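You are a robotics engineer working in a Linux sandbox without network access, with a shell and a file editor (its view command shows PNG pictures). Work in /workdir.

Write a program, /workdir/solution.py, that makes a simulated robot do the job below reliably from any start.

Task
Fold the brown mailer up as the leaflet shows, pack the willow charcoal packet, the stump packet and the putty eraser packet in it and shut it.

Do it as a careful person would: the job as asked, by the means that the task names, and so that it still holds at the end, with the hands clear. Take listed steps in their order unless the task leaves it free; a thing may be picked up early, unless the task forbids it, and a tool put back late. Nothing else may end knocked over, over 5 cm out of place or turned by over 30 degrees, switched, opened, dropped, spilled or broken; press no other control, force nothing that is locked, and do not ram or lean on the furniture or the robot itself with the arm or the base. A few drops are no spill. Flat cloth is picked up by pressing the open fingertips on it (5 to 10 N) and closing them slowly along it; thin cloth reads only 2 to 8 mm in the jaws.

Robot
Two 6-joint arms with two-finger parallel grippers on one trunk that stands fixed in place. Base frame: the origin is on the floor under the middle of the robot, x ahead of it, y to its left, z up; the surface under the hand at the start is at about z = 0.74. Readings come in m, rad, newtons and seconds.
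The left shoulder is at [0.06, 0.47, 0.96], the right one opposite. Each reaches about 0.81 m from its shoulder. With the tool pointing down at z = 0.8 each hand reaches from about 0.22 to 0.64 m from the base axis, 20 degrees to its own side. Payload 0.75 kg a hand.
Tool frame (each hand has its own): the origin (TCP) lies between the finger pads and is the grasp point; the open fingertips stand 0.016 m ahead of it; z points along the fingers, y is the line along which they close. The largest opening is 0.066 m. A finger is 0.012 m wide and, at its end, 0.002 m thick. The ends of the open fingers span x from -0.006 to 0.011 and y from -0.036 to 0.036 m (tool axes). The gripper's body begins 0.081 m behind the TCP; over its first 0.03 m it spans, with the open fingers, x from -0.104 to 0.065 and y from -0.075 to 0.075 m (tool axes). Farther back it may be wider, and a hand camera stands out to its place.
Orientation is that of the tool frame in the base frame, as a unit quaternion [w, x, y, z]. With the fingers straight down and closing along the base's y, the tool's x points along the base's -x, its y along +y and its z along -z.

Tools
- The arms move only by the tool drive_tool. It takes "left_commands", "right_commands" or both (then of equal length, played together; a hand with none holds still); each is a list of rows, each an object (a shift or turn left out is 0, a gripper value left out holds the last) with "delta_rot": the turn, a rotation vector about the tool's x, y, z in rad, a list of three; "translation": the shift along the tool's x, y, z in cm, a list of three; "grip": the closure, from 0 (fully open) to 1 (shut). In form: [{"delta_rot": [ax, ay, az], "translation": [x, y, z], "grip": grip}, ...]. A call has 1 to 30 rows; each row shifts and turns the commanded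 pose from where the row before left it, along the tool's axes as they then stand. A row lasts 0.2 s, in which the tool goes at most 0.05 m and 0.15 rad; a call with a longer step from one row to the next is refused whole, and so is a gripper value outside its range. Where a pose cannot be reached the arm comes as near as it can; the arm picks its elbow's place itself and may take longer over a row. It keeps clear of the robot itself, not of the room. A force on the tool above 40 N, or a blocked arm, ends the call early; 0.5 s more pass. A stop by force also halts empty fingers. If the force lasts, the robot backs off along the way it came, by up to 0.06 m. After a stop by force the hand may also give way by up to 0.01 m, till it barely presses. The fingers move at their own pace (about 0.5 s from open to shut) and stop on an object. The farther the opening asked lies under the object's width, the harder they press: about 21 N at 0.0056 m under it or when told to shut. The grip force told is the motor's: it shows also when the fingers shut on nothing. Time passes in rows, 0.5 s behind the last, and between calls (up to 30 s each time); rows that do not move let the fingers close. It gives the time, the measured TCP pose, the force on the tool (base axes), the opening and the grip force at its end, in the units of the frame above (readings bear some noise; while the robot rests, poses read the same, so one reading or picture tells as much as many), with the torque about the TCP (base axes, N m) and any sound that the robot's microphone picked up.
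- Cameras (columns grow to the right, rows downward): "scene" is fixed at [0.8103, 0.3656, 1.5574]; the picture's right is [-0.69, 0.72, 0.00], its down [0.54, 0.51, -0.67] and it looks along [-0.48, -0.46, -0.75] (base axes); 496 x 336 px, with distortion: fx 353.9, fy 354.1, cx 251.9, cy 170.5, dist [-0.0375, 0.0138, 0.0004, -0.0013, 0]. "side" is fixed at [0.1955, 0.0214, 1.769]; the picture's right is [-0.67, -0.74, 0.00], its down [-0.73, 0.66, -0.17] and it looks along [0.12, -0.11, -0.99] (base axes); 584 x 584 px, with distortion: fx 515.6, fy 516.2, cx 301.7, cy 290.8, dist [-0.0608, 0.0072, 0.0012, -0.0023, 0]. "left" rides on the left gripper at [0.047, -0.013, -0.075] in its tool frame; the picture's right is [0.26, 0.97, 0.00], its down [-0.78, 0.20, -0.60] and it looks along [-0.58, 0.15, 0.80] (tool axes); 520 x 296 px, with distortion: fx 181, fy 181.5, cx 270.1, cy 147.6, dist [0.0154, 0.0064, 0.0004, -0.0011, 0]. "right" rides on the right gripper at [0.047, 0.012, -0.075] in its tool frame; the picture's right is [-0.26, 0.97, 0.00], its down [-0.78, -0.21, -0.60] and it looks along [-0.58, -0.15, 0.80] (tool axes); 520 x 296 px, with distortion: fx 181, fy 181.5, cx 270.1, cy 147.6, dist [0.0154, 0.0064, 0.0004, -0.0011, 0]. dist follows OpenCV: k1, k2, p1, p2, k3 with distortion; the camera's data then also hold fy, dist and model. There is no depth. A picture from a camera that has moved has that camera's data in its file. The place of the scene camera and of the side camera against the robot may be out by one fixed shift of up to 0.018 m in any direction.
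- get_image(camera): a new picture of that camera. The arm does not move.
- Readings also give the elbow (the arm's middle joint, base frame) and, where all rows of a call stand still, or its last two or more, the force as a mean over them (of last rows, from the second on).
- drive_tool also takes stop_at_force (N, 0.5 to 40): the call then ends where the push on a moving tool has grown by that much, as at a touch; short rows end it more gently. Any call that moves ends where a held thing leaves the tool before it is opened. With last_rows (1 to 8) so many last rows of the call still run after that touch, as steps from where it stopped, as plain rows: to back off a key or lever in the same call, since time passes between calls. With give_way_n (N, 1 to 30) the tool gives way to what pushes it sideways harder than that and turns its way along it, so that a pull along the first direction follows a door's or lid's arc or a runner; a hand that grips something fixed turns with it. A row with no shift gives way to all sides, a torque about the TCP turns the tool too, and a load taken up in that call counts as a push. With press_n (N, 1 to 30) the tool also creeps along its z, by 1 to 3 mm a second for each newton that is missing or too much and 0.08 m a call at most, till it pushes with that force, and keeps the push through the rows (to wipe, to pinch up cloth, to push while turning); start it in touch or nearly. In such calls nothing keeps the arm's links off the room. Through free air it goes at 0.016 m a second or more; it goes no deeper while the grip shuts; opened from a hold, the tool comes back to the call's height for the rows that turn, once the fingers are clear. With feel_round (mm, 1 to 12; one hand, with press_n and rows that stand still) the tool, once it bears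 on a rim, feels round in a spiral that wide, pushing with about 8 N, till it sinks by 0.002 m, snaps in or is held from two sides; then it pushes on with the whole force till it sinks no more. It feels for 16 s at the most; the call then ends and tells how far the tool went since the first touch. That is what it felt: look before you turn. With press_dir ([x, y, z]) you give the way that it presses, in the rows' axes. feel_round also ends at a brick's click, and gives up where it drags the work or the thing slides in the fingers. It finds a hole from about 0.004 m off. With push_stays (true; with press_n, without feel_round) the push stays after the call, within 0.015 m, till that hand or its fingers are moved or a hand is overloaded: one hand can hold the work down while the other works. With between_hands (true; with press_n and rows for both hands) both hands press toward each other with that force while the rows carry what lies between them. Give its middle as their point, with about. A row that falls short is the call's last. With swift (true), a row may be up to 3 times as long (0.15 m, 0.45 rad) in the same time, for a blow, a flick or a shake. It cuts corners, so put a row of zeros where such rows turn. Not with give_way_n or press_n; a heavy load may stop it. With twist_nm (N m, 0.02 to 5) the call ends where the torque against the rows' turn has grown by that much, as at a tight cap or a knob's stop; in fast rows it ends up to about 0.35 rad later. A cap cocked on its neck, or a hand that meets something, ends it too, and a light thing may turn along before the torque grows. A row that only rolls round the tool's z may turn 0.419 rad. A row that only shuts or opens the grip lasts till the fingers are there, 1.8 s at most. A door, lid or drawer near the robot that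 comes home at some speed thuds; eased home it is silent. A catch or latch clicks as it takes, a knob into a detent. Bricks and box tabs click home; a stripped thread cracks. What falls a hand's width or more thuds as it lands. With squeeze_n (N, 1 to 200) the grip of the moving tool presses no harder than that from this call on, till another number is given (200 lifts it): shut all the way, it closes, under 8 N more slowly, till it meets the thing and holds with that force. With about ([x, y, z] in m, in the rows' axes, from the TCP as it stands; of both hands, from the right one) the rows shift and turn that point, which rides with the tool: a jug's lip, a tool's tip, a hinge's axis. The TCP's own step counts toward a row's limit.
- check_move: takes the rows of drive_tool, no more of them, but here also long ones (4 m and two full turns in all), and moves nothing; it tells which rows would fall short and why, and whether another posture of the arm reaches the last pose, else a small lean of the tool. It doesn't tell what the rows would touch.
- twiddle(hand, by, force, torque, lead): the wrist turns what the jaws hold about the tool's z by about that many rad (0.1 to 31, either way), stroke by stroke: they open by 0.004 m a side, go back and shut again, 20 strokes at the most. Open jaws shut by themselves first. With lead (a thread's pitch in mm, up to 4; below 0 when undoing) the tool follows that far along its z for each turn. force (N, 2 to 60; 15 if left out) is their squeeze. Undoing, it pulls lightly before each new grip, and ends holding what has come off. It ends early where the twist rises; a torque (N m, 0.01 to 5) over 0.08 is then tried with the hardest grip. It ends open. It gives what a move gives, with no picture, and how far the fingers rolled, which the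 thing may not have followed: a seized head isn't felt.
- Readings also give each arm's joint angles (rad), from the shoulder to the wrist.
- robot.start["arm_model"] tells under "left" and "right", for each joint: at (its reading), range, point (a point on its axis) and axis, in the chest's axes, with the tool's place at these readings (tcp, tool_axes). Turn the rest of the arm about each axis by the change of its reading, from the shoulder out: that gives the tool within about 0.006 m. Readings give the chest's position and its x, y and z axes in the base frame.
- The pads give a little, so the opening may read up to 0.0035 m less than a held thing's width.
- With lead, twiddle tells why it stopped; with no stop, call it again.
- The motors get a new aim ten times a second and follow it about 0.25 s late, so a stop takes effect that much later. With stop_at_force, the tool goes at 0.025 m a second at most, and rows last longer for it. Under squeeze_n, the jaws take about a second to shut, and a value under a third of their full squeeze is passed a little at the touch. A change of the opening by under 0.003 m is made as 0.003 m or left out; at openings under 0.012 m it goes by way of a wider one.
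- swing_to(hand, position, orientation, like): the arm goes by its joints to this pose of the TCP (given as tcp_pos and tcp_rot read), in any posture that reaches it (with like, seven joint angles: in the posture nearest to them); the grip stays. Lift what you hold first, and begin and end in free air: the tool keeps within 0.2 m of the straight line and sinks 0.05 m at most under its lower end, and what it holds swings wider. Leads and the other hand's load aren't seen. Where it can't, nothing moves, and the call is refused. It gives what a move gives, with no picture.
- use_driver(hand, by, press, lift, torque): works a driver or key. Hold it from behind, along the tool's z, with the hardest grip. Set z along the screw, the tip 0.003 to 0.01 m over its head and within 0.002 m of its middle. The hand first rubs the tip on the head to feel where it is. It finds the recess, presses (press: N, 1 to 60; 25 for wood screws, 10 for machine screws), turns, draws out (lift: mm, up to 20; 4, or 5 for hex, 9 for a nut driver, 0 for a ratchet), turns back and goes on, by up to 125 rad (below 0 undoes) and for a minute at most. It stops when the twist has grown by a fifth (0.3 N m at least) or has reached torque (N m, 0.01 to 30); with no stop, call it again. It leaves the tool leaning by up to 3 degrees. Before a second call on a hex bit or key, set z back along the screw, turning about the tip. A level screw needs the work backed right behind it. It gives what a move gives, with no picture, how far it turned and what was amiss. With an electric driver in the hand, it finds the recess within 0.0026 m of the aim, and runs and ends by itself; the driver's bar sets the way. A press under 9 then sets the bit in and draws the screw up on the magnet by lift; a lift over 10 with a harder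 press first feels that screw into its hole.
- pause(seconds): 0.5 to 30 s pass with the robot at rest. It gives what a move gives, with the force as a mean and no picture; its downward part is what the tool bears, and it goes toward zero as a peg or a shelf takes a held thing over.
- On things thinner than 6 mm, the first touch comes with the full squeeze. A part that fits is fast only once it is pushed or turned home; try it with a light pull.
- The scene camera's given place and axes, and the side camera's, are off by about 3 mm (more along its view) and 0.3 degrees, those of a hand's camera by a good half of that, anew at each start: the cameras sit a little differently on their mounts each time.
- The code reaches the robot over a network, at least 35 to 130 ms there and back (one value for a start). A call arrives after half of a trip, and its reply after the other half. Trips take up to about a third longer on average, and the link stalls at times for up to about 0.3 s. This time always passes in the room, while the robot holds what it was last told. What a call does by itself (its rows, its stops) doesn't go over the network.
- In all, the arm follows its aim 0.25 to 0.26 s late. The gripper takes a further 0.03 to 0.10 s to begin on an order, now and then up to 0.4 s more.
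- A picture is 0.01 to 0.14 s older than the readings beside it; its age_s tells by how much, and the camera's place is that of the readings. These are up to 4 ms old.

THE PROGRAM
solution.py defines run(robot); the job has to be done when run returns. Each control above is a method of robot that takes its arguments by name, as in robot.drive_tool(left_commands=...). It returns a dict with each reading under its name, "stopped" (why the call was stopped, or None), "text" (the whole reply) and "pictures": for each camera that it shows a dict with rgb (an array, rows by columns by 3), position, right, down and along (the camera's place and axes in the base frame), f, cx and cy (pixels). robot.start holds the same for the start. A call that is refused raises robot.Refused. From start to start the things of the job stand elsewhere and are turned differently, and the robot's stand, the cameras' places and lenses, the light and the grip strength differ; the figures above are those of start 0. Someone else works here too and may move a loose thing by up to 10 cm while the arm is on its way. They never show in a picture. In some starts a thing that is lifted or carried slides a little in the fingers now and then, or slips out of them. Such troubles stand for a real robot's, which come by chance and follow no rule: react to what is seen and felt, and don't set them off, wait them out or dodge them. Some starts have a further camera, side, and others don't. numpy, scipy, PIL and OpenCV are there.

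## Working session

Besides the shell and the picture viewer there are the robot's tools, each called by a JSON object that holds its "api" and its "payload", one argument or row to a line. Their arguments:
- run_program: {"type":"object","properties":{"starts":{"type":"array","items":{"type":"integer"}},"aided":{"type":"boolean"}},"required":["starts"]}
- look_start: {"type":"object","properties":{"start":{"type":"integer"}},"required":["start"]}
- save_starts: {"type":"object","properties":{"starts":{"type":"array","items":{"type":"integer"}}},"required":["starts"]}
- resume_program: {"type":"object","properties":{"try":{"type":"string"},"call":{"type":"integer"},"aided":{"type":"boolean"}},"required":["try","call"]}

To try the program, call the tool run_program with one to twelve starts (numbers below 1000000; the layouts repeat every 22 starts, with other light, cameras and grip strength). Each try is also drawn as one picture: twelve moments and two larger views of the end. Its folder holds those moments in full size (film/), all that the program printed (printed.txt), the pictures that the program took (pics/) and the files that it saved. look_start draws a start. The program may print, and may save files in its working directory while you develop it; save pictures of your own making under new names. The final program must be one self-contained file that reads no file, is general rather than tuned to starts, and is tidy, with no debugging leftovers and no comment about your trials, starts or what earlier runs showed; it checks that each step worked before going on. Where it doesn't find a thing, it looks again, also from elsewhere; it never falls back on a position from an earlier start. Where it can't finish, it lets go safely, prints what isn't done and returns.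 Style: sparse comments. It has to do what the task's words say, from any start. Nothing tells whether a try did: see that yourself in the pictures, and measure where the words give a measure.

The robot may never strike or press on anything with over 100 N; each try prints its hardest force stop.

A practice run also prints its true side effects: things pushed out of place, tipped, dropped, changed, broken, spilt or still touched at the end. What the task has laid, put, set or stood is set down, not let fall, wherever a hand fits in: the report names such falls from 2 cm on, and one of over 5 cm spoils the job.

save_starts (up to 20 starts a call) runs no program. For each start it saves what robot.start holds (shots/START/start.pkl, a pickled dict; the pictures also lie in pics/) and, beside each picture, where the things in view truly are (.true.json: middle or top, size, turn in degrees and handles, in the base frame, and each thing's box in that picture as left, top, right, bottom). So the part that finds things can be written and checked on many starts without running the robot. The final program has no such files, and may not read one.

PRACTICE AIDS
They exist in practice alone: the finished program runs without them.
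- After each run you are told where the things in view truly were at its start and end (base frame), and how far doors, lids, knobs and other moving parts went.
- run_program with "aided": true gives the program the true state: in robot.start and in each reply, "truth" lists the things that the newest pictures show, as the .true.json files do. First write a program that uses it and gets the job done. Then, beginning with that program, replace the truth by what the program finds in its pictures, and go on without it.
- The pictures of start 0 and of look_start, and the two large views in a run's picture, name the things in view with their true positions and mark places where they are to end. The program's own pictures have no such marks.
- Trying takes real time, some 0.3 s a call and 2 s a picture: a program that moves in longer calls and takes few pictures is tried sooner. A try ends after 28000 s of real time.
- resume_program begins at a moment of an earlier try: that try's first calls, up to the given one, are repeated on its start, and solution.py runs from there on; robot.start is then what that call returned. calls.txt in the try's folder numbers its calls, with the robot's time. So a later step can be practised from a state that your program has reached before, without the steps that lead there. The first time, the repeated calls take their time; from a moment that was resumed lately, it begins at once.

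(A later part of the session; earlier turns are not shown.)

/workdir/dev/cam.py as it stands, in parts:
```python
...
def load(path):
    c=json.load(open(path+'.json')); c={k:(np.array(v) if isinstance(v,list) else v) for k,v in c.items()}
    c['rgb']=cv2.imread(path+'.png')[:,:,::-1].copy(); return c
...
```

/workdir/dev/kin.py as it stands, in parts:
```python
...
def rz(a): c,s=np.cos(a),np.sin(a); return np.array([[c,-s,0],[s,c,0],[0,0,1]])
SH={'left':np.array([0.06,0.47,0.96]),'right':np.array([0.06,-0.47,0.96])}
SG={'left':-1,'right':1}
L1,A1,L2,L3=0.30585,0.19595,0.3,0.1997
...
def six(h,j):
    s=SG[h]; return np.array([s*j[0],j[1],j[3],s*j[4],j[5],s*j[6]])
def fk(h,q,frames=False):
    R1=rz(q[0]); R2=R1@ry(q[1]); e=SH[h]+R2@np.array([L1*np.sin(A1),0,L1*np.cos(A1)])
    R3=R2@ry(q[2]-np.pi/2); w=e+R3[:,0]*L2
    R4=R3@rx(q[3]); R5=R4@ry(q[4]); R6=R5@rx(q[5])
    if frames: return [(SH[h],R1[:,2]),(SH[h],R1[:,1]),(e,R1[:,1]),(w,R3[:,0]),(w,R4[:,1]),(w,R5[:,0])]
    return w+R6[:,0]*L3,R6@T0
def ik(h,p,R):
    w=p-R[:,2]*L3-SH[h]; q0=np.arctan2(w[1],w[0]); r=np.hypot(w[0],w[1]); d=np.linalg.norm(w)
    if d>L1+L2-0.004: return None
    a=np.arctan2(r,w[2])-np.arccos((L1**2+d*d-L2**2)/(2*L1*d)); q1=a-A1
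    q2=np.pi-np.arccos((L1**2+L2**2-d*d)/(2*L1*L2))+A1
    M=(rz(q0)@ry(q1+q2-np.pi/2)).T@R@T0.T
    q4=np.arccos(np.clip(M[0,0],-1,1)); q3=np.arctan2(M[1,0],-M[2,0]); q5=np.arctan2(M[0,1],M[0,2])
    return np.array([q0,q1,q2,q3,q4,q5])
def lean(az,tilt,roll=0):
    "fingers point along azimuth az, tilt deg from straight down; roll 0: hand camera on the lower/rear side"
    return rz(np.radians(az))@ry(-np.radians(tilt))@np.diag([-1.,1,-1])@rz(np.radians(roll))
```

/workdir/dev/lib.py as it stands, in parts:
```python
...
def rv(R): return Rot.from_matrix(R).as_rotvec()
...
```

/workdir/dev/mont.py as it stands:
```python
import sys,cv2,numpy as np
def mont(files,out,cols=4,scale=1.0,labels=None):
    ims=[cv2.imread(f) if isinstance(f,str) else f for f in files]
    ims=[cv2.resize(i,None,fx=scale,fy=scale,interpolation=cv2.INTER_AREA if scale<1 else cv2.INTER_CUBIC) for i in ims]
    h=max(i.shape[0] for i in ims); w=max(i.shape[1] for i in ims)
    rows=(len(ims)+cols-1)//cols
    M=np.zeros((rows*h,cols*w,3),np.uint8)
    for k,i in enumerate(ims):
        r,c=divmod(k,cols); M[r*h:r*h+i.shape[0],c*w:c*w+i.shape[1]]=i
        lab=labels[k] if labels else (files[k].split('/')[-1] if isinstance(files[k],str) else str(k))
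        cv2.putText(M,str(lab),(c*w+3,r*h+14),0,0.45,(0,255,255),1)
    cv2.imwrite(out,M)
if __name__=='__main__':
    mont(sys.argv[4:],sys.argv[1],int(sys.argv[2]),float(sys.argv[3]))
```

View /workdir/v/a.png

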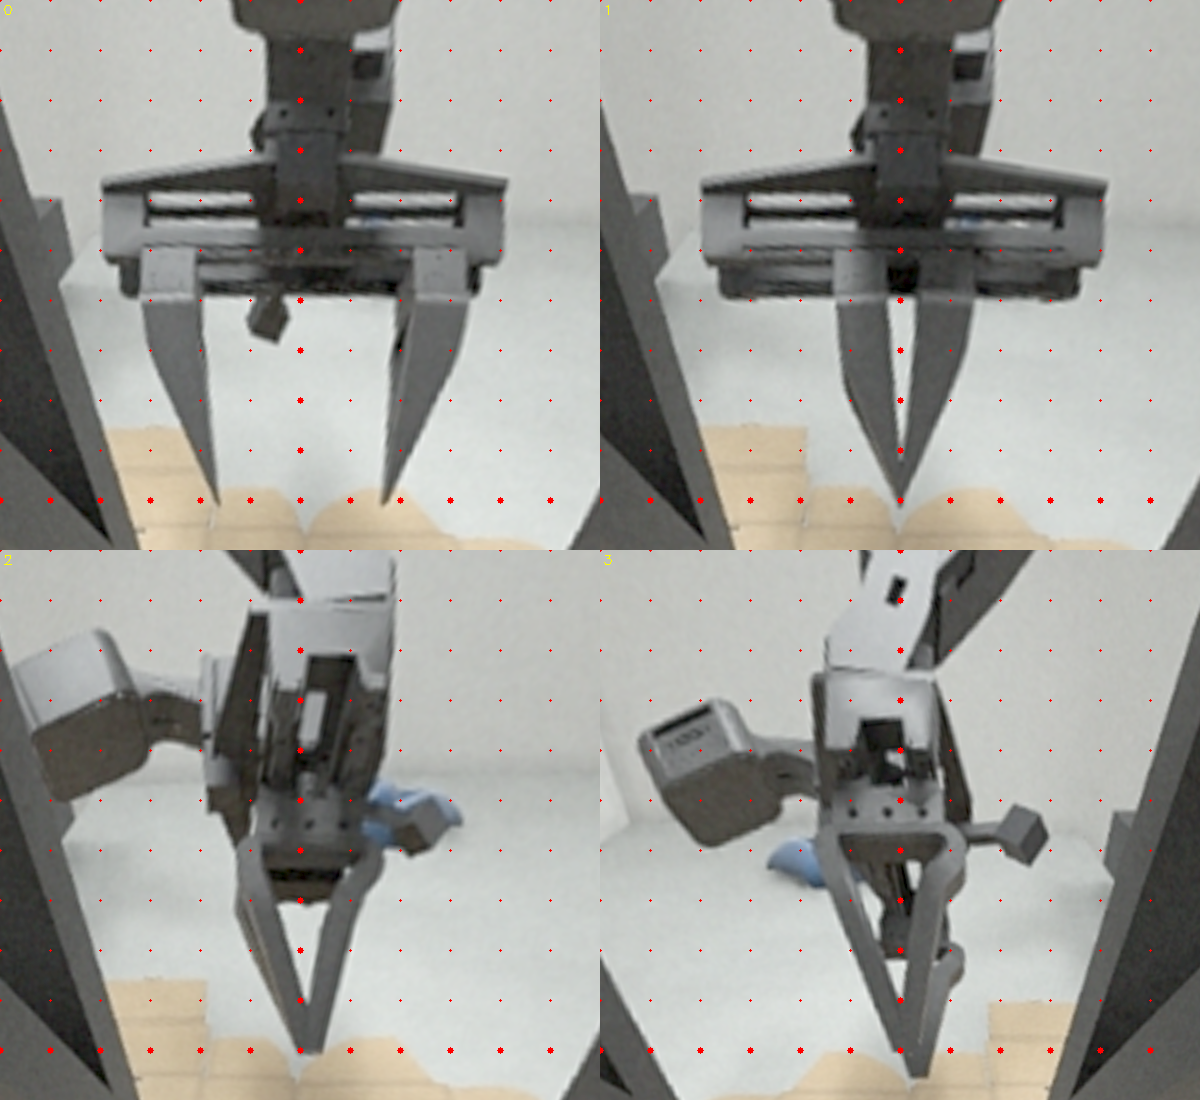

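```bash
cd /workdir
cat > solution.py <<'E'
import sys; sys.path.insert(0,'/workdir/dev')
from lib import *
def run(robot):
    rng=np.random.default_rng(2); log=[]
    def swing(h,p,R):
        q=Rot.from_matrix(R).as_quat(); j=ik(h,p,R); s=SG[h]
        return robot.swing_to(hand=h,position=[float(x) for x in p],orientation=[float(q[3]),*map(float,q[:3])],like=[float(x) for x in (s*j[0],j[1],0,j[2],s*j[3],j[4],s*j[5])])
    park={'left':(np.array([0.36,0.5,1.0]),lean(0,0)),'right':(np.array([0.36,-0.5,1.0]),lean(0,0))}
    for h in park: swing(h,*park[h])
    for h in park:
        s=-SG[h]
        for p,R in (([0.35,0.08*s,0.85],lean(-60*s,30)),([0.33,0.25*s,0.85],lean(-40*s,10,60)),([0.40,-0.08*s,0.86],lean(-60*s,50,-90))):
            p=np.array(p); o=swing(h,p,R); q0=ik(h,p,R); q=q0.copy(); log.append((h,q.copy(),o,0))
            for k in range(22):
                for _ in range(1000):
                    dq=rng.choice([-1,1],6)*rng.uniform(0.035,0.07,6)*[1,1,1,2,2,2]
                    if k%5==4: dq*=0.25
                    if fk(h,q+dq)[0][2]>0.82 and abs(q+dq-q0).max()<0.2 and ik(h,*fk(h,q+dq)) is not None: break
                rows=[]; p0,R0=fk(h,q)
                for i in range(1,5):
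                    p1,R1=fk(h,q+dq*i/4); rows.append({'translation':(R0.T@(p1-p0)*100).tolist(),'delta_rot':rv(R0.T@R1).tolist()}); p0,R0=p1,R1
                q=q+dq; o=robot.drive_tool(**{h+'_commands':rows}); log.append((h,q.copy(),o,1))
        swing(h,*park[h])
    pickle.dump(log,open('log.pkl','wb'))
E
```

```text
(no output)
```

{"api": "run_program", "payload": {
  "starts": [6],
  "aided": true
}}

```text
start 6: the program ran to its end; ended at 208 s after 142 calls; force stops 0; side effects: none; picture: runs/007_start6/film.png
truly, at the start (base frame, m): brown mailer middle [0.311, 0.045, 0.741], turned -90.0 degrees; willow charcoal packet middle [0.506, -0.397, 0.766], turned -151.0 degrees; brown mailer inside top [0.315, 0.045, 0.743], turned -90.0 degrees; stump packet middle [0.464, -0.323, 0.766], turned -151.0 degrees; putty eraser packet middle [0.422, -0.249, 0.766], turned -151.0 degrees; brown mailer front wall middle [0.229, 0.045, 0.741], turned to 0.0 degrees (shut 90.0, open 0.0); brown mailer right front ear middle [0.23, -0.063, 0.741], turned to -0.0 degrees (shut 90.0, open 0.0); brown mailer right outer wall middle [0.311, -0.075, 0.741], turned to -0.0 degrees (shut 90.0, open 0.0); brown mailer right wall top middle [0.311, -0.11, 0.741], turned to -0.0 degrees (shut 90.0, open 0.0); brown mailer back wall middle [0.395, 0.044, 0.741], turned to -0.0 degrees (shut 90.0, open 0.0); brown mailer right back ear middle [0.393, -0.063, 0.741], turned to 0.0 degrees (shut 90.0, open 0.0); brown mailer right inner wall middle [0.311, -0.144, 0.741], turned to -0.0 degrees (shut 90.0, open 0.0); brown mailer left front ear middle [0.23, 0.152, 0.741], turned to -0.0 degrees (shut 90.0, open 0.0); brown mailer left outer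 wall middle [0.311, 0.165, 0.741], turned to -0.0 degrees (shut 90.0, open 0.0); brown mailer left back ear middle [0.393, 0.152, 0.741], turned to 0.0 degrees (shut 90.0, open 0.0); brown mailer lid middle [0.476, 0.044, 0.741], turned to -0.0 degrees (shut 90.0, open 0.0)
truly, at the end (base frame, m): brown mailer middle [0.311, 0.045, 0.741], turned -90.0 degrees; willow charcoal packet middle [0.506, -0.397, 0.766], turned -151.0 degrees; brown mailer inside top [0.315, 0.045, 0.743], turned -90.0 degrees; stump packet middle [0.464, -0.323, 0.766], turned -151.0 degrees; putty eraser packet middle [0.422, -0.249, 0.766], turned -151.0 degrees; goods board middle [0.464, -0.323, 0.749], turned -151.0 degrees; brown mailer left inner wall middle [0.312, 0.233, 0.741], turned to -0.0 degrees (shut 90.0, open 0.0); brown mailer left wall top middle [0.312, 0.199, 0.741], turned to -0.0 degrees (shut 90.0, open 0.0); brown mailer left outer wall middle [0.311, 0.165, 0.741], turned to -0.0 degrees (shut 90.0, open 0.0); brown mailer left back ear middle [0.393, 0.152, 0.741], turned to 0.0 degrees (shut 90.0, open 0.0); brown mailer right inner wall middle [0.311, -0.144, 0.741], turned to -0.0 degrees (shut 90.0, open 0.0)
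truly, parts that move: brown mailer front wall turns from 90 (shut) to 0 (open) degrees: 0 at the start, 0 to 0 on the way, 0 at the end; brown mailer right front ear turns from 90 (shut) to 0 (open) degrees: -0 at the start, -0 to -0 on the way, -0 at the end; brown mailer right outer wall turns from 90 (shut) to 0 (open) degrees: -0 at the start, -0 to -0 on the way, -0 at the end; brown mailer right wall top turns from 90 (shut) to 0 (open) degrees: -0 at the start, -0 to -0 on the way, -0 at the end; brown mailer back wall turns from 90 (shut) to 0 (open) degrees: -0 at the start, -0 to -0 on the way, -0 at the end; brown mailer right back ear turns from 90 (shut) to 0 (open) degrees: 0 at the start, 0 to 0 on the way, 0 at the end; brown mailer right inner wall turns from 90 (shut) to 0 (open) degrees: -0 at the start, -0 to -0 on the way, -0 at the end; brown mailer left front ear turns from 90 (shut) to 0 (open) degrees: -0 at the start, -0 to -0 on the way, -0 at the end
```

```bash
cd /workdir; cat > dev/servo2.py <<'E'
import sys,pickle,glob; sys.path.insert(0,'dev')
from kin import *
np.set_printoptions(precision=4,suppress=True,linewidth=180)
log=pickle.load(open(sys.argv[1]+'/log.pkl','rb')); D=[]
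for i,(h,qc,o,k) in enumerate(log):
    q=six(h,o[h+'_joint angles']); F=fk(h,q,True); pt,Rt=fk(h,q)
    if k:
        dq=q-qp; dc=qc-qcp
        Jv=np.array([np.cross(a,pt-c) for c,a in F]); Jw=np.array([a for c,a in F])
        e=F[2][0]; w=F[3][0]; up=np.array([0,0,1.]); mom=lambda v:np.array([np.cross(v,up)@a for c,a in F])
        D.append((h,qc-q,np.sign(dq),abs(dq)>0.012,mom(e-SH[h]),mom(w-e),mom(Rt[:,2]),mom(Rt[:,0]),Jv@o[h+'_contact_force'],Jw@o[h+'_ft_torque'],Jv,Jw,np.array(o[h+'_contact_force']),np.array(o[h+'_ft_torque'])))
    qp,qcp=q,qc
for h in SH:
  for j in range(6):
    cols={0:[2],1:[2,4,5,6,7],2:[2,5,6,7],3:[2,6,7],4:[2,6,7],5:[2,7]}[j]
    S=[d for d in D if d[3][j] and d[0]==h]
    A=np.array([[d[k][j] for k in cols]+[1] for d in S]); y=np.array([d[1][j] for d in S])
    x=np.linalg.lstsq(A,y,rcond=None)[0]; print(h,j,x,'res %.4f'%np.std(y-A@x))
pickle.dump(D,open('dev/servoD.pkl','wb'))
for d in D[:8]: print(d[1],d[2],d[12],d[13])
E
python3 dev/servo2.py $(ls -d runs/* | tail -1)
```

```text
left 0 [ 0.0019 -0.0001] res 0.0021
left 1 [ 0.0131  0.058  -0.0051  0.0055 -0.0003 -0.0053] res 0.0035
left 2 [ 0.0085  0.0592 -0.0013  0.0011  0.0043] res 0.0036
left 3 [ 0.0075 -0.036  -0.0078  0.0005] res 0.0203
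left 4 [ 0.005   0.0024 -0.0013 -0.0011] res 0.0042
left 5 [ 0.0017  0.0076 -0.0006] res 0.0193
right 0 [0.0022 0.0004] res 0.0023
right 1 [ 0.0121  0.0742 -0.008   0.0017  0.0013 -0.0068] res 0.0033
right 2 [ 0.0071  0.0303  0.002  -0.0014  0.0013] res 0.0030
right 3 [ 0.0088 -0.1711 -0.0132  0.0114] res 0.0180
right 4 [ 0.0049  0.0034 -0.0022 -0.0001] res 0.0037
right 5 [ 0.0068  0.0182 -0.0025] res 0.0199
[ 0.0006 -0.028  -0.0155 -0.0011 -0.0097 -0.0028] [ 1. -1. -1. -1. -1.  1.] [ 0.9 -2.1 -8. ] [ 0.29  0.17 -0.18]
[-0.0007  0.0007 -0.0215  0.0111  0.0031 -0.0028] [ 1.  1. -1.  1.  1.  1.] [-8.7  7.9  1.8] [-0.32 -0.2   0.15]
[ 0.0011 -0.0046 -0.0153 -0.0105 -0.0073  0.0058] [ 1.  1. -1. -1. -1. -1.] [-9.2  7.1  3.5] [ 0.31  0.22 -0.15]
[ 0.0013 -0.0015 -0.021   0.0007  0.0122 -0.0032] [ 1.  1. -1.  1.  1. -1.] [-5.8  5.4  0.9] [-0.26 -0.23  0.11]
[ 0.0024 -0.0165 -0.0028 -0.0028 -0.008  -0.0001] [ 1.  0. -1. -1. -1.  1.] [ 6.3 -6.4  0.2] [ 0.29  0.21 -0.18]
[-0.0017 -0.0328  0.0001  0.0023  0.0041 -0.0007] [-1. -1.  1.  1.  1. -1.] [10.2 -8.9 -8.1] [-0.25 -0.18  0.1 ]
[ 0.0028 -0.0302 -0.001   0.0084 -0.0112 -0.0084] [ 1. -1.  1.  1. -1. -1.] [ 10.1 -10.4  -4.7] [0.16 0.33 0.06]
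[-0.0055 -0.0284 -0.0177  0.0149 -0.0117 -0.0194] [-1. -1. -1. -1. -1.  1.] [ 0.4 -1.  -6.1] [ 0.34  0.21 -0.1 ]
```

```bash
cd /workdir; python3 - <<'E'
import sys,pickle,glob; sys.path.insert(0,'dev')
from kin import *
np.set_printoptions(precision=1,suppress=True,linewidth=180,formatter={'float':lambda x:'%6.1f'%x})
log=pickle.load(open('runs/007_start6/log.pkl','rb'))
for i,(h,qc,o,k) in enumerate(log[:48]):
    q=six(h,o[h+'_joint angles']); F=fk(h,q,True); pt,Rt=fk(h,q)
    Jv=np.array([np.cross(a,pt-c) for c,a in F]); Jw=np.array([a for c,a in F])
    if i<14 or 23<=i<36: print(k,''.join('+' if x>0.003 else '-' if x<-0.003 else '0' for x in (q-qp if k else q*0)),(qc-q)*1000,(Jv@o[h+'_contact_force'])[:3]*10,(Jw@o[h+'_ft_torque'])[3:]*10,(Jv@o[h+'_contact_force']+Jw@o[h+'_ft_torque'])*10, round(o['t']-(tp if k else 0),1))
    qp=q; tp=o['t']
E
```

```text
0 000000 [  -0.6   -5.0  -14.0   -4.9   -4.8    4.0] [   0.6   -7.6   17.0] [  -0.1    3.1    0.1] [  -0.1   -4.7   20.0    0.5   12.7    0.1] 5.4
1 +----+ [   0.6  -28.0  -15.5   -1.1   -9.7   -2.8] [  -3.1   39.7   21.6] [   1.6    3.5    1.5] [  -4.9   43.0   24.9    2.0    9.6    1.5] 1.4
1 ++-+++ [  -0.7    0.7  -21.5   11.1    3.1   -2.8] [  -6.0    1.6   34.8] [  -1.5   -3.8   -1.4] [  -4.5   -2.1   31.1   -1.3   14.4   -1.4] 1.4
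1 ++---- [   1.1   -4.6  -15.3  -10.5   -7.3    5.8] [  -9.2   -7.8   27.1] [   1.4    3.8    1.3] [ -10.7   -4.1   30.9    1.3   19.1    1.3] 1.4
1 ++-++- [   1.3   -1.5  -21.0    0.7   12.2   -3.2] [  -0.2    4.6   25.4] [  -1.0   -3.5   -0.9] [   0.9    1.1   21.9   -0.1    9.4   -0.9] 1.4
1 +00-0+ [   2.4  -16.5   -2.8   -2.8   -8.0   -0.1] [  -2.3  -11.3  -32.5] [   1.8    3.6    1.6] [  -4.1   -7.9  -29.1   -0.0  -11.7    1.6] 1.4
1 --+++- [  -1.7  -32.8    0.1    2.3    4.1   -0.7] [   3.8   23.7  -24.3] [  -1.1   -3.0   -0.9] [   4.8   20.7  -27.3   -1.1  -21.4   -0.9] 1.5
1 +-++-- [   2.8  -30.2   -1.0    8.4  -11.2   -8.4] [  -6.4    9.1  -35.6] [  -1.1    3.6   -1.1] [  -5.8   12.7  -32.1   -2.3  -16.3   -1.1] 1.4
1 -----+ [  -5.5  -28.4  -17.7   14.9  -11.7  -19.4] [  -2.4   32.7   20.6] [   1.4    3.9    1.3] [  -3.4   36.6   24.5    1.5   10.7    1.3] 1.4
1 -----+ [   1.0  -27.5  -22.5   -0.2   -7.7   -4.7] [  -2.4   34.0   20.6] [   1.1    3.3    1.1] [  -3.7   37.2   23.8    1.2   10.6    1.1] 1.4
1 -00++- [   1.1   -8.7   -6.6  -28.7    4.2   24.5] [  -5.0   -7.8   -0.9] [   0.5   -3.6    0.5] [  -5.0  -11.4   -4.4    0.2   -3.2    0.5] 1.5
1 +-+++- [   2.3  -32.2   -0.8   -2.8    5.0    2.9] [   3.2   20.8  -21.8] [  -1.4   -3.3   -1.4] [   4.1   17.5  -25.1   -1.2  -16.3   -1.4] 1.4
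1 +++--+ [   4.9   -4.6   -0.9  -46.1   -9.6   46.4] [   7.2  -30.7  -29.1] [  -1.3    3.1   -1.4] [   7.9  -27.5  -26.0   -1.2   -8.5   -1.4] 1.4
1 -++++- [  -0.4   -3.7    1.9    1.1   -0.7   -1.0] [   7.9  -19.7  -15.0] [  -0.9   -3.5   -0.9] [   8.6  -23.1  -18.4   -0.3   -8.9   -0.9] 1.4
0 000000 [   1.9  -24.6    2.9    2.4    2.8    3.7] [  -0.4    6.1  -31.5] [  -0.9   -3.6   -0.8] [   0.3    2.5  -35.0   -1.1  -23.7   -0.8] 38.0
1 --+--- [   0.4  -22.3    0.9   -5.9   -6.3    0.2] [   4.6    0.3  -36.9] [   1.6    3.2    1.4] [   3.2    3.5  -33.7    1.9  -17.2    1.4] 1.4
1 ++++++ [   4.7    0.8   -1.2    0.8    5.9    6.2] [  -1.7  -12.4  -15.7] [  -1.3   -3.8   -1.1] [  -0.6  -16.2  -19.5   -2.0   -8.6   -1.1] 1.4
1 +--++- [   7.9  -16.4  -15.9   -2.1    0.2    1.4] [  -1.0   26.9   21.2] [  -0.5   -3.2   -0.3] [  -0.9   23.8   18.0   -1.6   -0.8   -0.3] 1.4
1 -+---+ [  -4.9    0.6  -14.0   -7.7  -11.2    1.4] [  -2.3    6.4   31.3] [   1.3    2.6    1.0] [  -3.2    9.0   33.9    0.6   18.5    1.0] 1.4
1 -0--+- [  -2.5  -11.5  -17.0   -6.9    5.5   -6.0] [   3.6   20.7   23.9] [   0.6   -3.7    0.7] [   3.0   17.0   20.1    2.1    3.5    0.7] 1.4
1 +--+-- [  -0.0  -18.4  -17.6    3.4  -10.4   -5.2] [  -0.0   24.7   16.8] [   0.1    3.9    0.1] [  -0.0   28.5   20.7   -0.1    7.1    0.1] 1.4
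1 --++++ [  -4.4  -21.1    0.7    5.3   -0.5   -0.9] [   0.6    7.5  -28.0] [  -1.4   -3.6   -1.2] [   1.1    3.9  -31.6   -0.1  -21.6   -1.2] 1.4
1 ++--++ [   3.8   -1.9  -18.1   -7.7    5.5    8.2] [  -2.8   14.4   40.9] [   1.3   -3.3    1.1] [  -3.8   11.1   37.6   -0.2   15.9    1.1] 1.4
1 +++-++ [  -0.2   -5.0   -0.6   -3.3    8.3   -2.3] [   0.6  -10.3  -10.1] [   1.2   -3.9    0.7] [   0.1  -14.2  -14.0    1.1   -5.9    0.7] 1.4
1 -0--+- [  -5.0  -18.3  -14.5   -4.1    1.1   -7.0] [   2.7   24.7   21.0] [   1.4   -3.5    1.0] [   2.0   21.3   17.5    3.5   -1.3    1.0] 1.4
1 -+++-- [  -4.3    2.1    0.5   11.2   -9.8  -11.9] [   1.6  -20.1  -20.0] [  -1.4    3.3   -1.0] [   2.6  -16.9  -16.8   -0.6   -1.3   -1.0] 1.4
1 +-+--- [   3.6  -21.4    2.2   -4.2  -12.7   -3.2] [  -0.7    1.9  -35.2] [   1.5    3.9    1.4] [  -2.2    5.8  -31.3    0.6  -16.3    1.4] 1.4
```

```bash
cd /workdir; python3 - <<'E'
import pickle,numpy as np
np.set_printoptions(precision=1,suppress=True,linewidth=180)
D=pickle.load(open('dev/servoD.pkl','rb'))
for j in range(6):
    for sg in (1,-1):
        S=[d for d in D if d[3][j] and d[2][j]==sg]
        y=np.array([d[1][j] for d in S])*1000
        if j in(1,2):
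            A=np.array([[1,d[4][j]*(j==1),d[5][j],d[6][j]] for d in S]); x=np.linalg.lstsq(A,y,rcond=None)[0]; print(j,sg,x,np.std(y-A@x),A.mean(0)*100,A.std(0)*100)
        print(j,sg,len(S),np.percentile(y,[10,50,90]))
E
```

```text
0 1 58 [-0.4  2.1  5.1]
0 -1 67 [-4.6 -1.7  0.4]
1 1 [ -2.6  31.  -21.    2.8] 2.2807698204202578 [100.  -16.  -23.1 -47.6] [ 0.   5.9  2.5 26.6]
1 1 50 [-7.5 -4.5  0.7]
1 -1 [-12.4  93.4  -5.6   6.9] 2.4607722304696846 [100.  -15.4 -23.8 -51.4] [ 0.   6.1  2.5 27.2]
1 -1 57 [-39.4 -28.6 -18.5]
2 1 [11.   0.  52.1 -2.2] 3.246623256600681 [100.    0.  -23.4 -50.3] [ 0.   0.   2.6 27.5]
2 1 57 [-3.8 -0.2  4.3]
2 -1 [ 3.  -0.  80.4 -0.3] 3.5332927287360483 [100.    0.  -23.8 -51.9] [ 0.   0.   2.4 26.1]
2 -1 61 [-21.5 -15.6 -11.6]
3 1 60 [-2.8  5.4 35.8]
3 -1 66 [-17.4  -3.6  11.9]
4 1 63 [-2.9  2.6  7.9]
4 -1 64 [-12.6  -7.3  -3.2]
5 1 64 [-19.6  -0.9  14.2]
5 -1 61 [-28.4  -2.3   9.1]
```

```bash
cd /workdir; cat > dev/lib.py <<'E'
import numpy as np,pickle,os,glob
from kin import *
TIP=np.array([0.004,0,0.016])
KP=np.array([500,530,450,50,60,30.])
def rv(R): return Rot.from_matrix(R).as_rotvec()
def Rv(v): return Rot.from_rotvec(v).as_matrix()
def lag(q,s):
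    "command minus reading for joints that last moved in direction s"
    re=L1*np.sin(q[1]+A1); rw=L2*np.sin(q[1]+q[2])
    up=np.array([2,0.5-31*re,11-52*rw,4.5,2.6,1.]); dn=np.array([-2,-14.5-93*re,3-80*rw,-4.5,-7.3,-1.])
    return ((up+dn)/2+s*(up-dn)/2)/1000
class Arm:
    def __init__(s,h,o,off=np.zeros(6),b=np.zeros(3)):
        s.h=h; s.off=np.radians(off); s.b=np.array(b)/1000; s.read(o); s.grip=0; s.sync(np.zeros(6))
    def sync(s,st):
        s.s=st; s.qd=s.q.copy(); s.bias=np.zeros(6); s.qc=s.q+lag(s.q,st)
    def read(s,o):
        s.q=six(s.h,o[s.h+'_joint angles']); s.F=np.array(o[s.h+'_contact_force']); s.w=o[s.h+'_gripper_width']
        s.pr=np.array(o[s.h+'_tcp_pos']); s.gf=o[s.h+'_grip_force']
    def true(s,q):
        p,R=fk(s.h,q+s.off); return p+s.b+R@TIP,R
    def now(s):
        p,R=s.true(s.q); return p+s.pr-fk(s.h,s.q)[0],R
    def aim(s): return s.true(s.qd)
    def joints(s,p,R):
        q=ik(s.h,p-s.b-R@TIP,R)
        if q is None: raise ValueError(f'{s.h} cannot reach {p}')
        return q-s.off
    def row(s,qd):
        s.s=np.clip(s.s+(qd-s.qd)/0.001,-1,1); s.qd=qd
        qc=qd+lag(qd,s.s)+s.bias; p0,R0=fk(s.h,s.qc); p,R=fk(s.h,qc); s.qc=qc
        return {'translation':(R0.T@(p-p0)*100).tolist(),'delta_rot':rv(R0.T@R).tolist()}
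class Bot:
    def __init__(s,robot,cal,resume=None):
        s.r=robot; s.n=0; s.log=open('log.txt','w'); s.T={}; s.oktext='every row is in reach'; s.check=True
        if resume:
            s.A,s.n,s.T,s.data=pickle.load(open(resume,'rb')); return
        s.data={}
        s.A={h:Arm(h,robot.start,*cal[h]) for h in SH}
        for h,y in (('left',0.42),('right',-0.42)): s.swing(h,[0.36,y,0.98],lean(0,0))
    def save(s,name):
        pickle.dump((s.A,s.n,s.T,s.data),open(name+'.pkl','wb')); s.P('SAVED',name,'call',s.n,'t',s.t)
    def P(s,*a): print(*a,file=s.log,flush=True)
    def upd(s,o):
        s.n+=1; s.t=o['t']
        for a in s.A.values(): a.read(o)
        t=[l for l in o['text'].split('\n') if not l.startswith(('left','right','chest','t:'))]
        if t or o['stopped']: s.P('  call',s.n,str(t or o['stopped'])[:250])
    def swing(s,h,p,R):
        a=s.A[h]; qd=a.joints(np.array(p),R); st=np.sign(qd-a.q); j=qd+lag(qd,st); p,R=fk(h,j); q=Rot.from_matrix(R).as_quat(); g=SG[h]
        s.upd(s.r.swing_to(hand=h,position=p.tolist(),orientation=[float(q[3]),*q[:3].tolist()],like=[float(x) for x in (g*j[0],j[1],0,j[2],g*j[3],j[4],g*j[5])]))
        a.qc=j; a.qd=qd; a.s=st; a.bias=np.zeros(6)
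    def dense(s,h,way,step,turn=0.1):
        p0,R0=s.A[h].aim(); out=[]
        for p,R in way:
            p=np.array(p,float); R=R0 if R is None else R; v=rv(R0.T@R)
            n=int(max(1,np.ceil(np.linalg.norm(p-p0)/step-1e-3),np.ceil(np.linalg.norm(v)/turn)))
            out+=[(p0+(p-p0)*k/n,R0@Rv(v*k/n)) for k in range(1,n+1)]; p0,R0=p,R
        return out
    def play(s,paths,grips={},**kw):
        n=max(len(P) for P in paths.values())
        Q={h:[s.A[h].joints(*P[min(i,len(P)-1)]) for i in range(n)] for h,P in paths.items()}
        for i in range(0,n,30):
            cmd={}
            for h in Q:
                rows=[s.A[h].row(q) for q in Q[h][i:i+30]]
                if grips.get(h) is not None: rows[0]['grip']=s.A[h].grip=grips[h]
                cmd[h+'_commands']=rows
            if s.check:
                k=s.r.check_move(**cmd); s.n+=1
                if k['text']!=s.oktext: s.P('  check',s.n,k['text'][:400])
            o=s.r.drive_tool(**cmd,**kw); s.upd(o); bad=False
            for h in Q:
                a=s.A[h]; (p,R),(p1,R1)=a.now(),a.aim()
                if o['stopped'] or np.linalg.norm(p-p1)>0.025 or np.linalg.norm(rv(R.T@R1))>0.12:
                    s.P('  RESYNC',h,s.n,(p-p1)*1000,np.degrees(rv(R.T@R1))); a.sync(a.s); bad=True
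            if bad: break
        return o
    def go(s,h,way,grip=None,step=0.025,**kw):
        if isinstance(way,tuple): way=[way]
        return s.play({h:s.dense(h,way,step)},{h:grip},**kw)
    def settle(s,h,tol=1.0,n=3):
        a=s.A[h]
        for k in range(n):
            e=s.err(h)
            if np.linalg.norm(e)<tol: break
            qd=a.qd; want=a.joints(a.aim()[0]-e/1000+(a.true(a.q)[0]-a.aim()[0]),a.true(a.q)[1])
            a.qd=a.q.copy(); a.bias=a.qc-a.q-lag(a.q,a.s); a.bias[3:]=np.clip(a.bias[3:],-0.01,0.01) if False else a.bias[3:]
            s.upd(s.r.drive_tool(**{h+'_commands':[a.row(want),{}]}))
    def err(s,h): a=s.A[h]; return (a.now()[0]-a.aim()[0])*1000
    def pic(s,c):
        o=s.r.get_image(camera=c); s.n+=1; s.seen={t['name'].replace('brown mailer ',''):t for t in o.get('truth',[])}; s.T.update(s.seen); return o['pictures'][c]
    def angles(s,tag='',cams=('side',)):
        S={}
        for c in cams: s.pic(c); S.update(s.seen)
        m=S.get('brown mailer',{})
        s.P(tag,'pic',s.n,m.get('centre'),m.get('yaw'),m.get('tilt'),{k:t['now'] for k,t in S.items() if abs(t.get('now',0))>0.5})
    def frame(s):
        m=s.T['brown mailer']; d=s.T['back wall']['axis']; c=np.array([*m['centre'][:2],0.74]); return c,rz(np.arctan2(d[0],-d[1]))
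    def W(s,u,v,z): c,M=s.frame(); return c+M@np.array([u,v,z])/1000
    def loc(s,h): c,M=s.frame(); return M.T@(s.A[h].now()[0]-c)*1000
CAL6={'left':([0.04,0.42,-0.7,0.18,-3.28,-2.7],[-15.09,1.08,-0.98]),'right':([1.44,0.3,-0.1,-4.99,1.08,-0.71],[2.44,4.93,0.41])}
CAL3={'left':([0.05,-0.01,0.19,1.28,3.12,0.12],[9.11,-3.2,-0.99]),'right':([0.42,0.11,0.13,-0.85,1.24,3.24],[6.71,-0.31,1.72])}
np.set_printoptions(precision=1,suppress=True,linewidth=200)
E
cat > solution.py <<'E'
import sys; sys.path.insert(0,'/workdir/dev')
from lib import *
def run(robot):
    B=Bot(robot,CAL6); L,Rr=B.A['left'],B.A['right']; W=B.W
    B.angles()
    def rep(t,h): B.P(t,h,'err',B.err(h),'at',B.loc(h),'F',B.A[h].F)
    Rh=lean(65,40); Rf=lean(-90,35,90)
    B.go('right',[(W(165,30,60),Rh),(W(165,45,12),Rh)],grip=1); rep('hover','right'); B.settle('right'); rep('settled','right')
    B.go('right',(W(165,45,-4),Rh),step=0.005); rep('press','right')
    B.go('left',[(W(175,150,80),Rf),(W(175,140,8),Rf)],grip=1); rep('hover','left'); B.settle('left'); rep('settled','left')
    B.go('left',(W(175,140,-1),Rf),step=0.003); rep('down','left')
    B.save('a')
    for v in (135,132,130,128):
        B.go('left',(W(175,v,0.5),Rf),step=0.002); rep(v,'left')
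    B.angles('touch',('left','side'))
    def arc(a,r): return W(175,77+r*np.cos(np.radians(a)),1.5+r*np.sin(np.radians(a)))
    B.go('left',[(arc(a,r),Rf) for a,r in ((5,51),(10,50),(15,48),(20,45))],step=0.003); rep('lift','left'); B.angles('20',('left','side'))
    B.go('left',[(arc(a,45),Rf) for a in (30,40,50,60)],step=0.005); rep('lift','left'); B.angles('60',('left','side'))
    B.go('left',[(arc(a,45),Rf) for a in (50,40,30,20,10)],step=0.005); B.angles('back',('left','side'))
    B.save('b')
E
```

```text
(no output)
```

{"api": "run_program", "payload": {
  "starts": [6],
  "aided": true
}}

```text
start 6: the program crashed; ended at 3 s after 3 calls; force stops 0; side effects: none; picture: runs/008_start6/film.png
truly, at the start (base frame, m): brown mailer middle [0.311, 0.045, 0.741], turned -90.0 degrees; willow charcoal packet middle [0.506, -0.397, 0.766], turned -151.0 degrees; brown mailer inside top [0.315, 0.045, 0.743], turned -90.0 degrees; stump packet middle [0.464, -0.323, 0.766], turned -151.0 degrees; putty eraser packet middle [0.422, -0.249, 0.766], turned -151.0 degrees; brown mailer front wall middle [0.229, 0.045, 0.741], turned to 0.0 degrees (shut 90.0, open 0.0); brown mailer right front ear middle [0.23, -0.063, 0.741], turned to -0.0 degrees (shut 90.0, open 0.0); brown mailer right outer wall middle [0.311, -0.075, 0.741], turned to -0.0 degrees (shut 90.0, open 0.0); brown mailer right wall top middle [0.311, -0.11, 0.741], turned to -0.0 degrees (shut 90.0, open 0.0); brown mailer back wall middle [0.395, 0.044, 0.741], turned to -0.0 degrees (shut 90.0, open 0.0); brown mailer right back ear middle [0.393, -0.063, 0.741], turned to 0.0 degrees (shut 90.0, open 0.0); brown mailer right inner wall middle [0.311, -0.144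, 0.741], turned to -0.0 degrees (shut 90.0, open 0.0); brown mailer left front ear middle [0.23, 0.152, 0.741], turned to -0.0 degrees (shut 90.0, open 0.0); brown mailer left outer wall middle [0.311, 0.165, 0.741], turned to -0.0 degrees (shut 90.0, open 0.0); brown mailer left back ear middle [0.393, 0.152, 0.741], turned to 0.0 degrees (shut 90.0, open 0.0); brown mailer lid middle [0.476, 0.044, 0.741], turned to -0.0 degrees (shut 90.0, open 0.0)
truly, at the end (base frame, m): brown mailer middle [0.311, 0.045, 0.741], turned -90.0 degrees; willow charcoal packet middle [0.506, -0.397, 0.766], turned -151.0 degrees; brown mailer inside top [0.315, 0.045, 0.743], turned -90.0 degrees; stump packet middle [0.464, -0.323, 0.766], turned -151.0 degrees; putty eraser packet middle [0.422, -0.249, 0.766], turned -151.0 degrees; goods board middle [0.464, -0.323, 0.749], turned -151.0 degrees; brown mailer left inner wall middle [0.312, 0.233, 0.741], turned to -0.0 degrees (shut 90.0, open 0.0); brown mailer left wall top middle [0.312, 0.199, 0.741], turned to -0.0 degrees (shut 90.0, open 0.0); brown mailer left outer wall middle [0.311, 0.165, 0.741], turned to -0.0 degrees (shut 90.0, open 0.0); brown mailer left back ear middle [0.393, 0.152, 0.741], turned to 0.0 degrees (shut 90.0, open 0.0); brown mailer right inner wall middle [0.311, -0.144, 0.741], turned to -0.0 degrees (shut 90.0, open 0.0); brown mailer left lid wing middle [0.476, 0.144, 0.741], turned to 0.0 degrees (shut 90.0, open 0.0); brown mailer left front ear middle [0.23, 0.152, 0.741], turned to -0.0 degrees (shut 90.0, open 0.0); brown mailer right wall top middle [0.311, -0.11, 0.741], turned to -0.0 degrees (shut 90.0, open 0.0); brown mailer right outer wall middle [0.311, -0.075, 0.741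], turned to -0.0 degrees (shut 90.0, open 0.0); brown mailer right back ear middle [0.393, -0.063, 0.741], turned to 0.0 degrees (shut 90.0, open 0.0)
truly, parts that move: brown mailer front wall turns from 90 (shut) to 0 (open) degrees: 0 at the start, 0 to 0 on the way, 0 at the end; brown mailer right front ear turns from 90 (shut) to 0 (open) degrees: -0 at the start, -0 to -0 on the way, -0 at the end; brown mailer right outer wall turns from 90 (shut) to 0 (open) degrees: -0 at the start, -0 to -0 on the way, -0 at the end; brown mailer right wall top turns from 90 (shut) to 0 (open) degrees: -0 at the start, -0 to -0 on the way, -0 at the end; brown mailer back wall turns from 90 (shut) to 0 (open) degrees: -0 at the start, -0 to -0 on the way, -0 at the end; brown mailer right back ear turns from 90 (shut) to 0 (open) degrees: 0 at the start, 0 to 0 on the way, 0 at the end; brown mailer right inner wall turns from 90 (shut) to 0 (open) degrees: -0 at the start, -0 to -0 on the way, -0 at the end; brown mailer left front ear turns from 90 (shut) to 0 (open) degrees: -0 at the start, -0 to -0 on the way, -0 at the end
Traceback (most recent call last):
  File "solution.py", line 8, in run
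    B.go('right',[(W(165,30,60),Rh),(W(165,45,12),Rh)],grip=1); rep('hover','right'); B.settle('right'); rep('settled','right')
                   ~^^^^^^^^^^^
  File "/workdir/dev/lib.py", line 100, in W
    def W(s,u,v,z): c,M=s.frame(); return c+M@np.array([u,v,z])/1000
                        ~~~~~~~^^
  File "/workdir/dev/lib.py", line 99, in frame
    m=s.T['brown mailer']; d=s.T['back wall']['axis']; c=np.array([*m['centre'][:2],0.74]); return c,rz(np.arctan2(d[0],-d[1]))
                             ~~~^^^^^^^^^^^^^
KeyError: 'back wall'
```

```bash
cd /workdir; D=$(ls -d runs/* | tail -1); cat $D/log.txt | cut -c1-330; rm v/a.png; python3 dev/mont.py v/a.png 2 1.2 $(ls $D/pics/*_left.png | tail -4)
```

```text
 pic 3 [0.311, 0.045, 0.741] -90.0 0 {}
```

View /workdir/v/a.png

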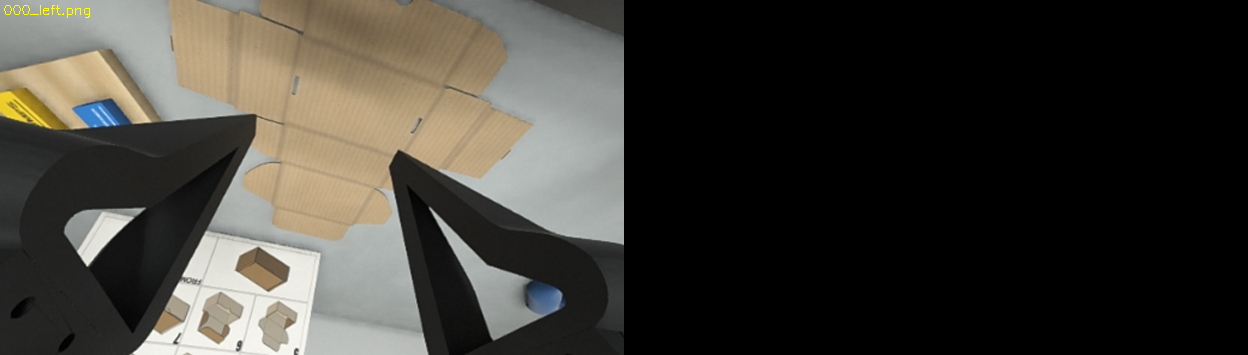

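```bash
cd /workdir; python3 - <<'E'
s=open('dev/lib.py').read()
s=s.replace("""m=s.T['brown mailer']; d=s.T['back wall']['axis']; c=np.array([*m['centre'][:2],0.74]); return c,rz(np.arctan2(d[0],-d[1]))""",
"""m=s.T['brown mailer']; c=np.array([*m['centre'][:2],0.74]); return c,rz(np.radians(m['yaw']+90))""")
open('dev/lib.py','w').write(s)
E
```

```text
(no output)
```

{"api": "run_program", "payload": {
  "starts": [6],
  "aided": true
}}

```text
start 6: the program ran to its end; ended at 30 s after 34 calls; force stops 0; side effects: mailer lid is still touched; picture: runs/009_start6/film.png
truly, at the start (base frame, m): brown mailer middle [0.311, 0.045, 0.741], turned -90.0 degrees; willow charcoal packet middle [0.506, -0.397, 0.766], turned -151.0 degrees; brown mailer inside top [0.315, 0.045, 0.743], turned -90.0 degrees; stump packet middle [0.464, -0.323, 0.766], turned -151.0 degrees; putty eraser packet middle [0.422, -0.249, 0.766], turned -151.0 degrees; brown mailer front wall middle [0.229, 0.045, 0.741], turned to 0.0 degrees (shut 90.0, open 0.0); brown mailer right front ear middle [0.23, -0.063, 0.741], turned to -0.0 degrees (shut 90.0, open 0.0); brown mailer right outer wall middle [0.311, -0.075, 0.741], turned to -0.0 degrees (shut 90.0, open 0.0); brown mailer right wall top middle [0.311, -0.11, 0.741], turned to -0.0 degrees (shut 90.0, open 0.0); brown mailer back wall middle [0.395, 0.044, 0.741], turned to -0.0 degrees (shut 90.0, open 0.0); brown mailer right back ear middle [0.393, -0.063, 0.741], turned to 0.0 degrees (shut 90.0, open 0.0); brown mailer right inner wall middle [0.311, -0.144, 0.741], turned to -0.0 degrees (shut 90.0, open 0.0); brown mailer left front ear middle [0.23, 0.152, 0.741], turned to -0.0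 degrees (shut 90.0, open 0.0); brown mailer left outer wall middle [0.311, 0.165, 0.741], turned to -0.0 degrees (shut 90.0, open 0.0); brown mailer left back ear middle [0.393, 0.152, 0.741], turned to 0.0 degrees (shut 90.0, open 0.0); brown mailer lid middle [0.476, 0.044, 0.741], turned to -0.0 degrees (shut 90.0, open 0.0)
truly, at the end (base frame, m): brown mailer middle [0.314, 0.047, 0.742], turned -90.0 degrees; willow charcoal packet middle [0.506, -0.397, 0.766], turned -151.0 degrees; brown mailer inside top [0.318, 0.047, 0.743], turned -90.0 degrees; stump packet middle [0.464, -0.323, 0.766], turned -151.0 degrees; putty eraser packet middle [0.422, -0.249, 0.766], turned -151.0 degrees; brown mailer lid middle [0.478, 0.048, 0.741], turned to 0.0 degrees (shut 90.0, open 0.0); brown mailer left lid wing middle [0.478, 0.148, 0.741], turned to 0.0 degrees (shut 90.0, open 0.0); brown mailer tuck flap middle [0.556, 0.048, 0.741], turned to 0.0 degrees (shut 90.0, open 0.0); brown mailer back wall middle [0.397, 0.048, 0.741], turned to -0.0 degrees (shut 90.0, open 0.0); brown mailer left back ear middle [0.395, 0.155, 0.742], turned to 0.0 degrees (shut 90.0, open 0.0); brown mailer right lid wing middle [0.479, -0.052, 0.742], turned to 0.0 degrees (shut 90.0, open 0.0); brown mailer right back ear middle [0.396, -0.06, 0.742], turned to 0.0 degrees (shut 90.0, open 0.0); brown mailer left wall top middle [0.313, 0.202, 0.742], turned to -0.0 degrees (shut 90.0, open 0.0); brown mailer left outer wall middle [0.313, 0.167, 0.742], turned to 0.0 degrees (shut 90.0, open 0.0); brown mailer left inner wall middle [0.313, 0.236, 0.742], turned to -0.0 degrees (shut 90.0, open 0.0); brown mailer right outer wall middle [0.314, -0.073, 0.742], turned to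 0.0 degrees (shut 90.0, open 0.0)
truly, parts that move: brown mailer front wall turns from 90 (shut) to 0 (open) degrees: 0 at the start, 0 to 0 on the way, 0 at the end; brown mailer right front ear turns from 90 (shut) to 0 (open) degrees: -0 at the start, -0 to -0 on the way, -0 at the end; brown mailer right outer wall turns from 90 (shut) to 0 (open) degrees: -0 at the start, -0 to -0 on the way, 0 at the end; brown mailer right wall top turns from 90 (shut) to 0 (open) degrees: -0 at the start, -0 to -0 on the way, -0 at the end; brown mailer back wall turns from 90 (shut) to 0 (open) degrees: -0 at the start, -0 to -0 on the way, -0 at the end; brown mailer right back ear turns from 90 (shut) to 0 (open) degrees: 0 at the start, 0 to 0 on the way, 0 at the end; brown mailer right inner wall turns from 90 (shut) to 0 (open) degrees: -0 at the start, -0 to -0 on the way, -0 at the end; brown mailer left front ear turns from 90 (shut) to 0 (open) degrees: -0 at the start, -0 to -0 on the way, -0 at the end
```

```bash
cd /workdir; D=$(ls -d runs/* | tail -1); cat $D/log.txt | cut -c1-330; rm v/a.png; python3 dev/mont.py v/a.png 2 1.2 $(ls $D/pics/*_left.png | tail -4)
```

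```text
 pic 3 [0.311, 0.045, 0.741] -90.0 0 {}
hover right err [1.3 0.  1.5] at [166.3  45.   13.5] F [-11.2 -13.9   6.1]
settled right err [-0.5  0.7 -0.5] at [164.   45.6  10.5] F [5.5 5.8 1.6]
press right err [ 2.6  5.3 11.4] at [167.6  50.3   7.4] F [ -9.5 -11.7  11.3]
  check 9 left hand would fall short: row 30 (row 30: joint 6 at its end (1 is at the shoulder); short by 0.006 m and 0.087 rad; another posture of the arm reaches the last pose)
  RESYNC left 10 [-4.3  8.7  9.1] [-0.  -2.5  7.6]
hover left err [ 0.   0.3 -0.2] at [162.9 172.8  99.1] F [-11.7   3.6   2. ]
settled left err [ 0.   0.3 -0.2] at [162.9 172.8  99.1] F [-11.7   3.6   2. ]
  check 11 left hand would fall short: row 3, 6, 9, 12, 15, 18, 21, 24, 27, 30 (row 3: joint 6 at its end (1 is at the shoulder); short by 0.004 m and 0.017 rad; another posture of the arm reaches the last pose)
  RESYNC left 12 [-6.5 23.8 79.7] [-0.  -4.8 15.1]
down left err [-0.1 -0.4  0. ] at [166.5 169.2  95.4] F [-10.8   3.7   2.4]
SAVED a call 12 t 18.9
  check 13 left hand would fall short: row 5, 9, 14, 18, 23, 28 (row 5: joint 6 at its end (1 is at the shoulder); short by 0.004 m and 0.017 rad; another posture of the arm reaches the last pose)
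  RESYNC left 14 [-1.2 15.4 49.4] [-0.9 -3.4  9.3]
135 left err [-0.  -0.  -0.5] at [170.3 164.6  89. ] F [-11.5   4.    2.8]
  check 15 left hand would fall short: row 4, 8, 12, 20, 25, 29 (row 4: joint 6 at its end (1 is at the shoulder); short by 0.003 m and 0.017 rad; another posture of the arm reaches the last pose)
  RESYNC left 16 [-2.5 16.5 52. ] [-1.1 -3.3  9.7]
132 left err [0.3 0.1 0.2] at [170.8 160.8  85.8] F [-10.2   3.4   2.5]
  check 17 left hand would fall short: row 4, 8, 12, 16, 20, 24, 28 (row 4: joint 6 at its end (1 is at the shoulder); short by 0.003 m and 0.017 rad; another posture of the arm reaches the last pose)
  RESYNC left 18 [-1.2 17.6 50.9] [-1.1 -3.3  9.9]
130 left err [ 0.2 -0.1  0.3] at [172.2 158.2  81.1] F [-11.2   4.3   2.7]
  check 19 left hand would fall short: row 4, 8, 12, 16, 20, 24, 28 (row 4: joint 6 at its end (1 is at the shoulder); short by 0.003 m and 0.017 rad; another posture of the arm reaches the last pose)
  RESYNC left 20 [-0.5 16.1 51.8] [-1.5 -3.4 10. ]
128 left err [-0.2 -0.2  0. ] at [173.5 153.2  76.6] F [-11.5   4.    3.1]
touch pic 22 [0.314, 0.047, 0.742] -90.0 0 {}
  check 23 left hand would fall short: row 3, 6, 9, 12, 15, 18, 21, 24 (row 3: joint 6 at its end (1 is at the shoulder); short by 0.005 m and 0.017 rad; another posture of the arm reaches the last pose)
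  RESYNC left 24 [-2.5 27.6 56. ] [-2.6 -4.8 14.1]
lift left err [-0.1 -0.5 -0.1] at [172.5 149.   71.4] F [-10.2   4.9   3.5]
20 pic 26 [0.314, 0.047, 0.742] -90.0 0 {}
  check 27 left hand would fall short: row 2, 4, 6, 8, 10, 12 (row 2: joint 6 at its end (1 is at the shoulder); short by 0.005 m and 0.035 rad; another posture of the arm reaches the last pose)
  RESYNC left 28 [-3.9 45.  15.7] [-3.3 -3.6 14.2]
lift left err [ 0.1 -0.  -0.2] at [171.1 144.5  56.2] F [-11.5   4.6   2.5]
60 pic 30 [0.314, 0.047, 0.742] -90.0 0 {}
  check 31 left hand would fall short: row 2, 4, 6, 8, 10, 13, 16 (row 2: joint 6 at its end (1 is at the shoulder); short by 0.005 m and 0.035 rad; another posture of the arm reaches the last pose)
  RESYNC left 32 [-7.8 17.7 32. ] [-3.8 -1.9 13.9]
back pic 34 [0.314, 0.047, 0.742] -90.0 0 {}
SAVED b call 34 t 29.3
```

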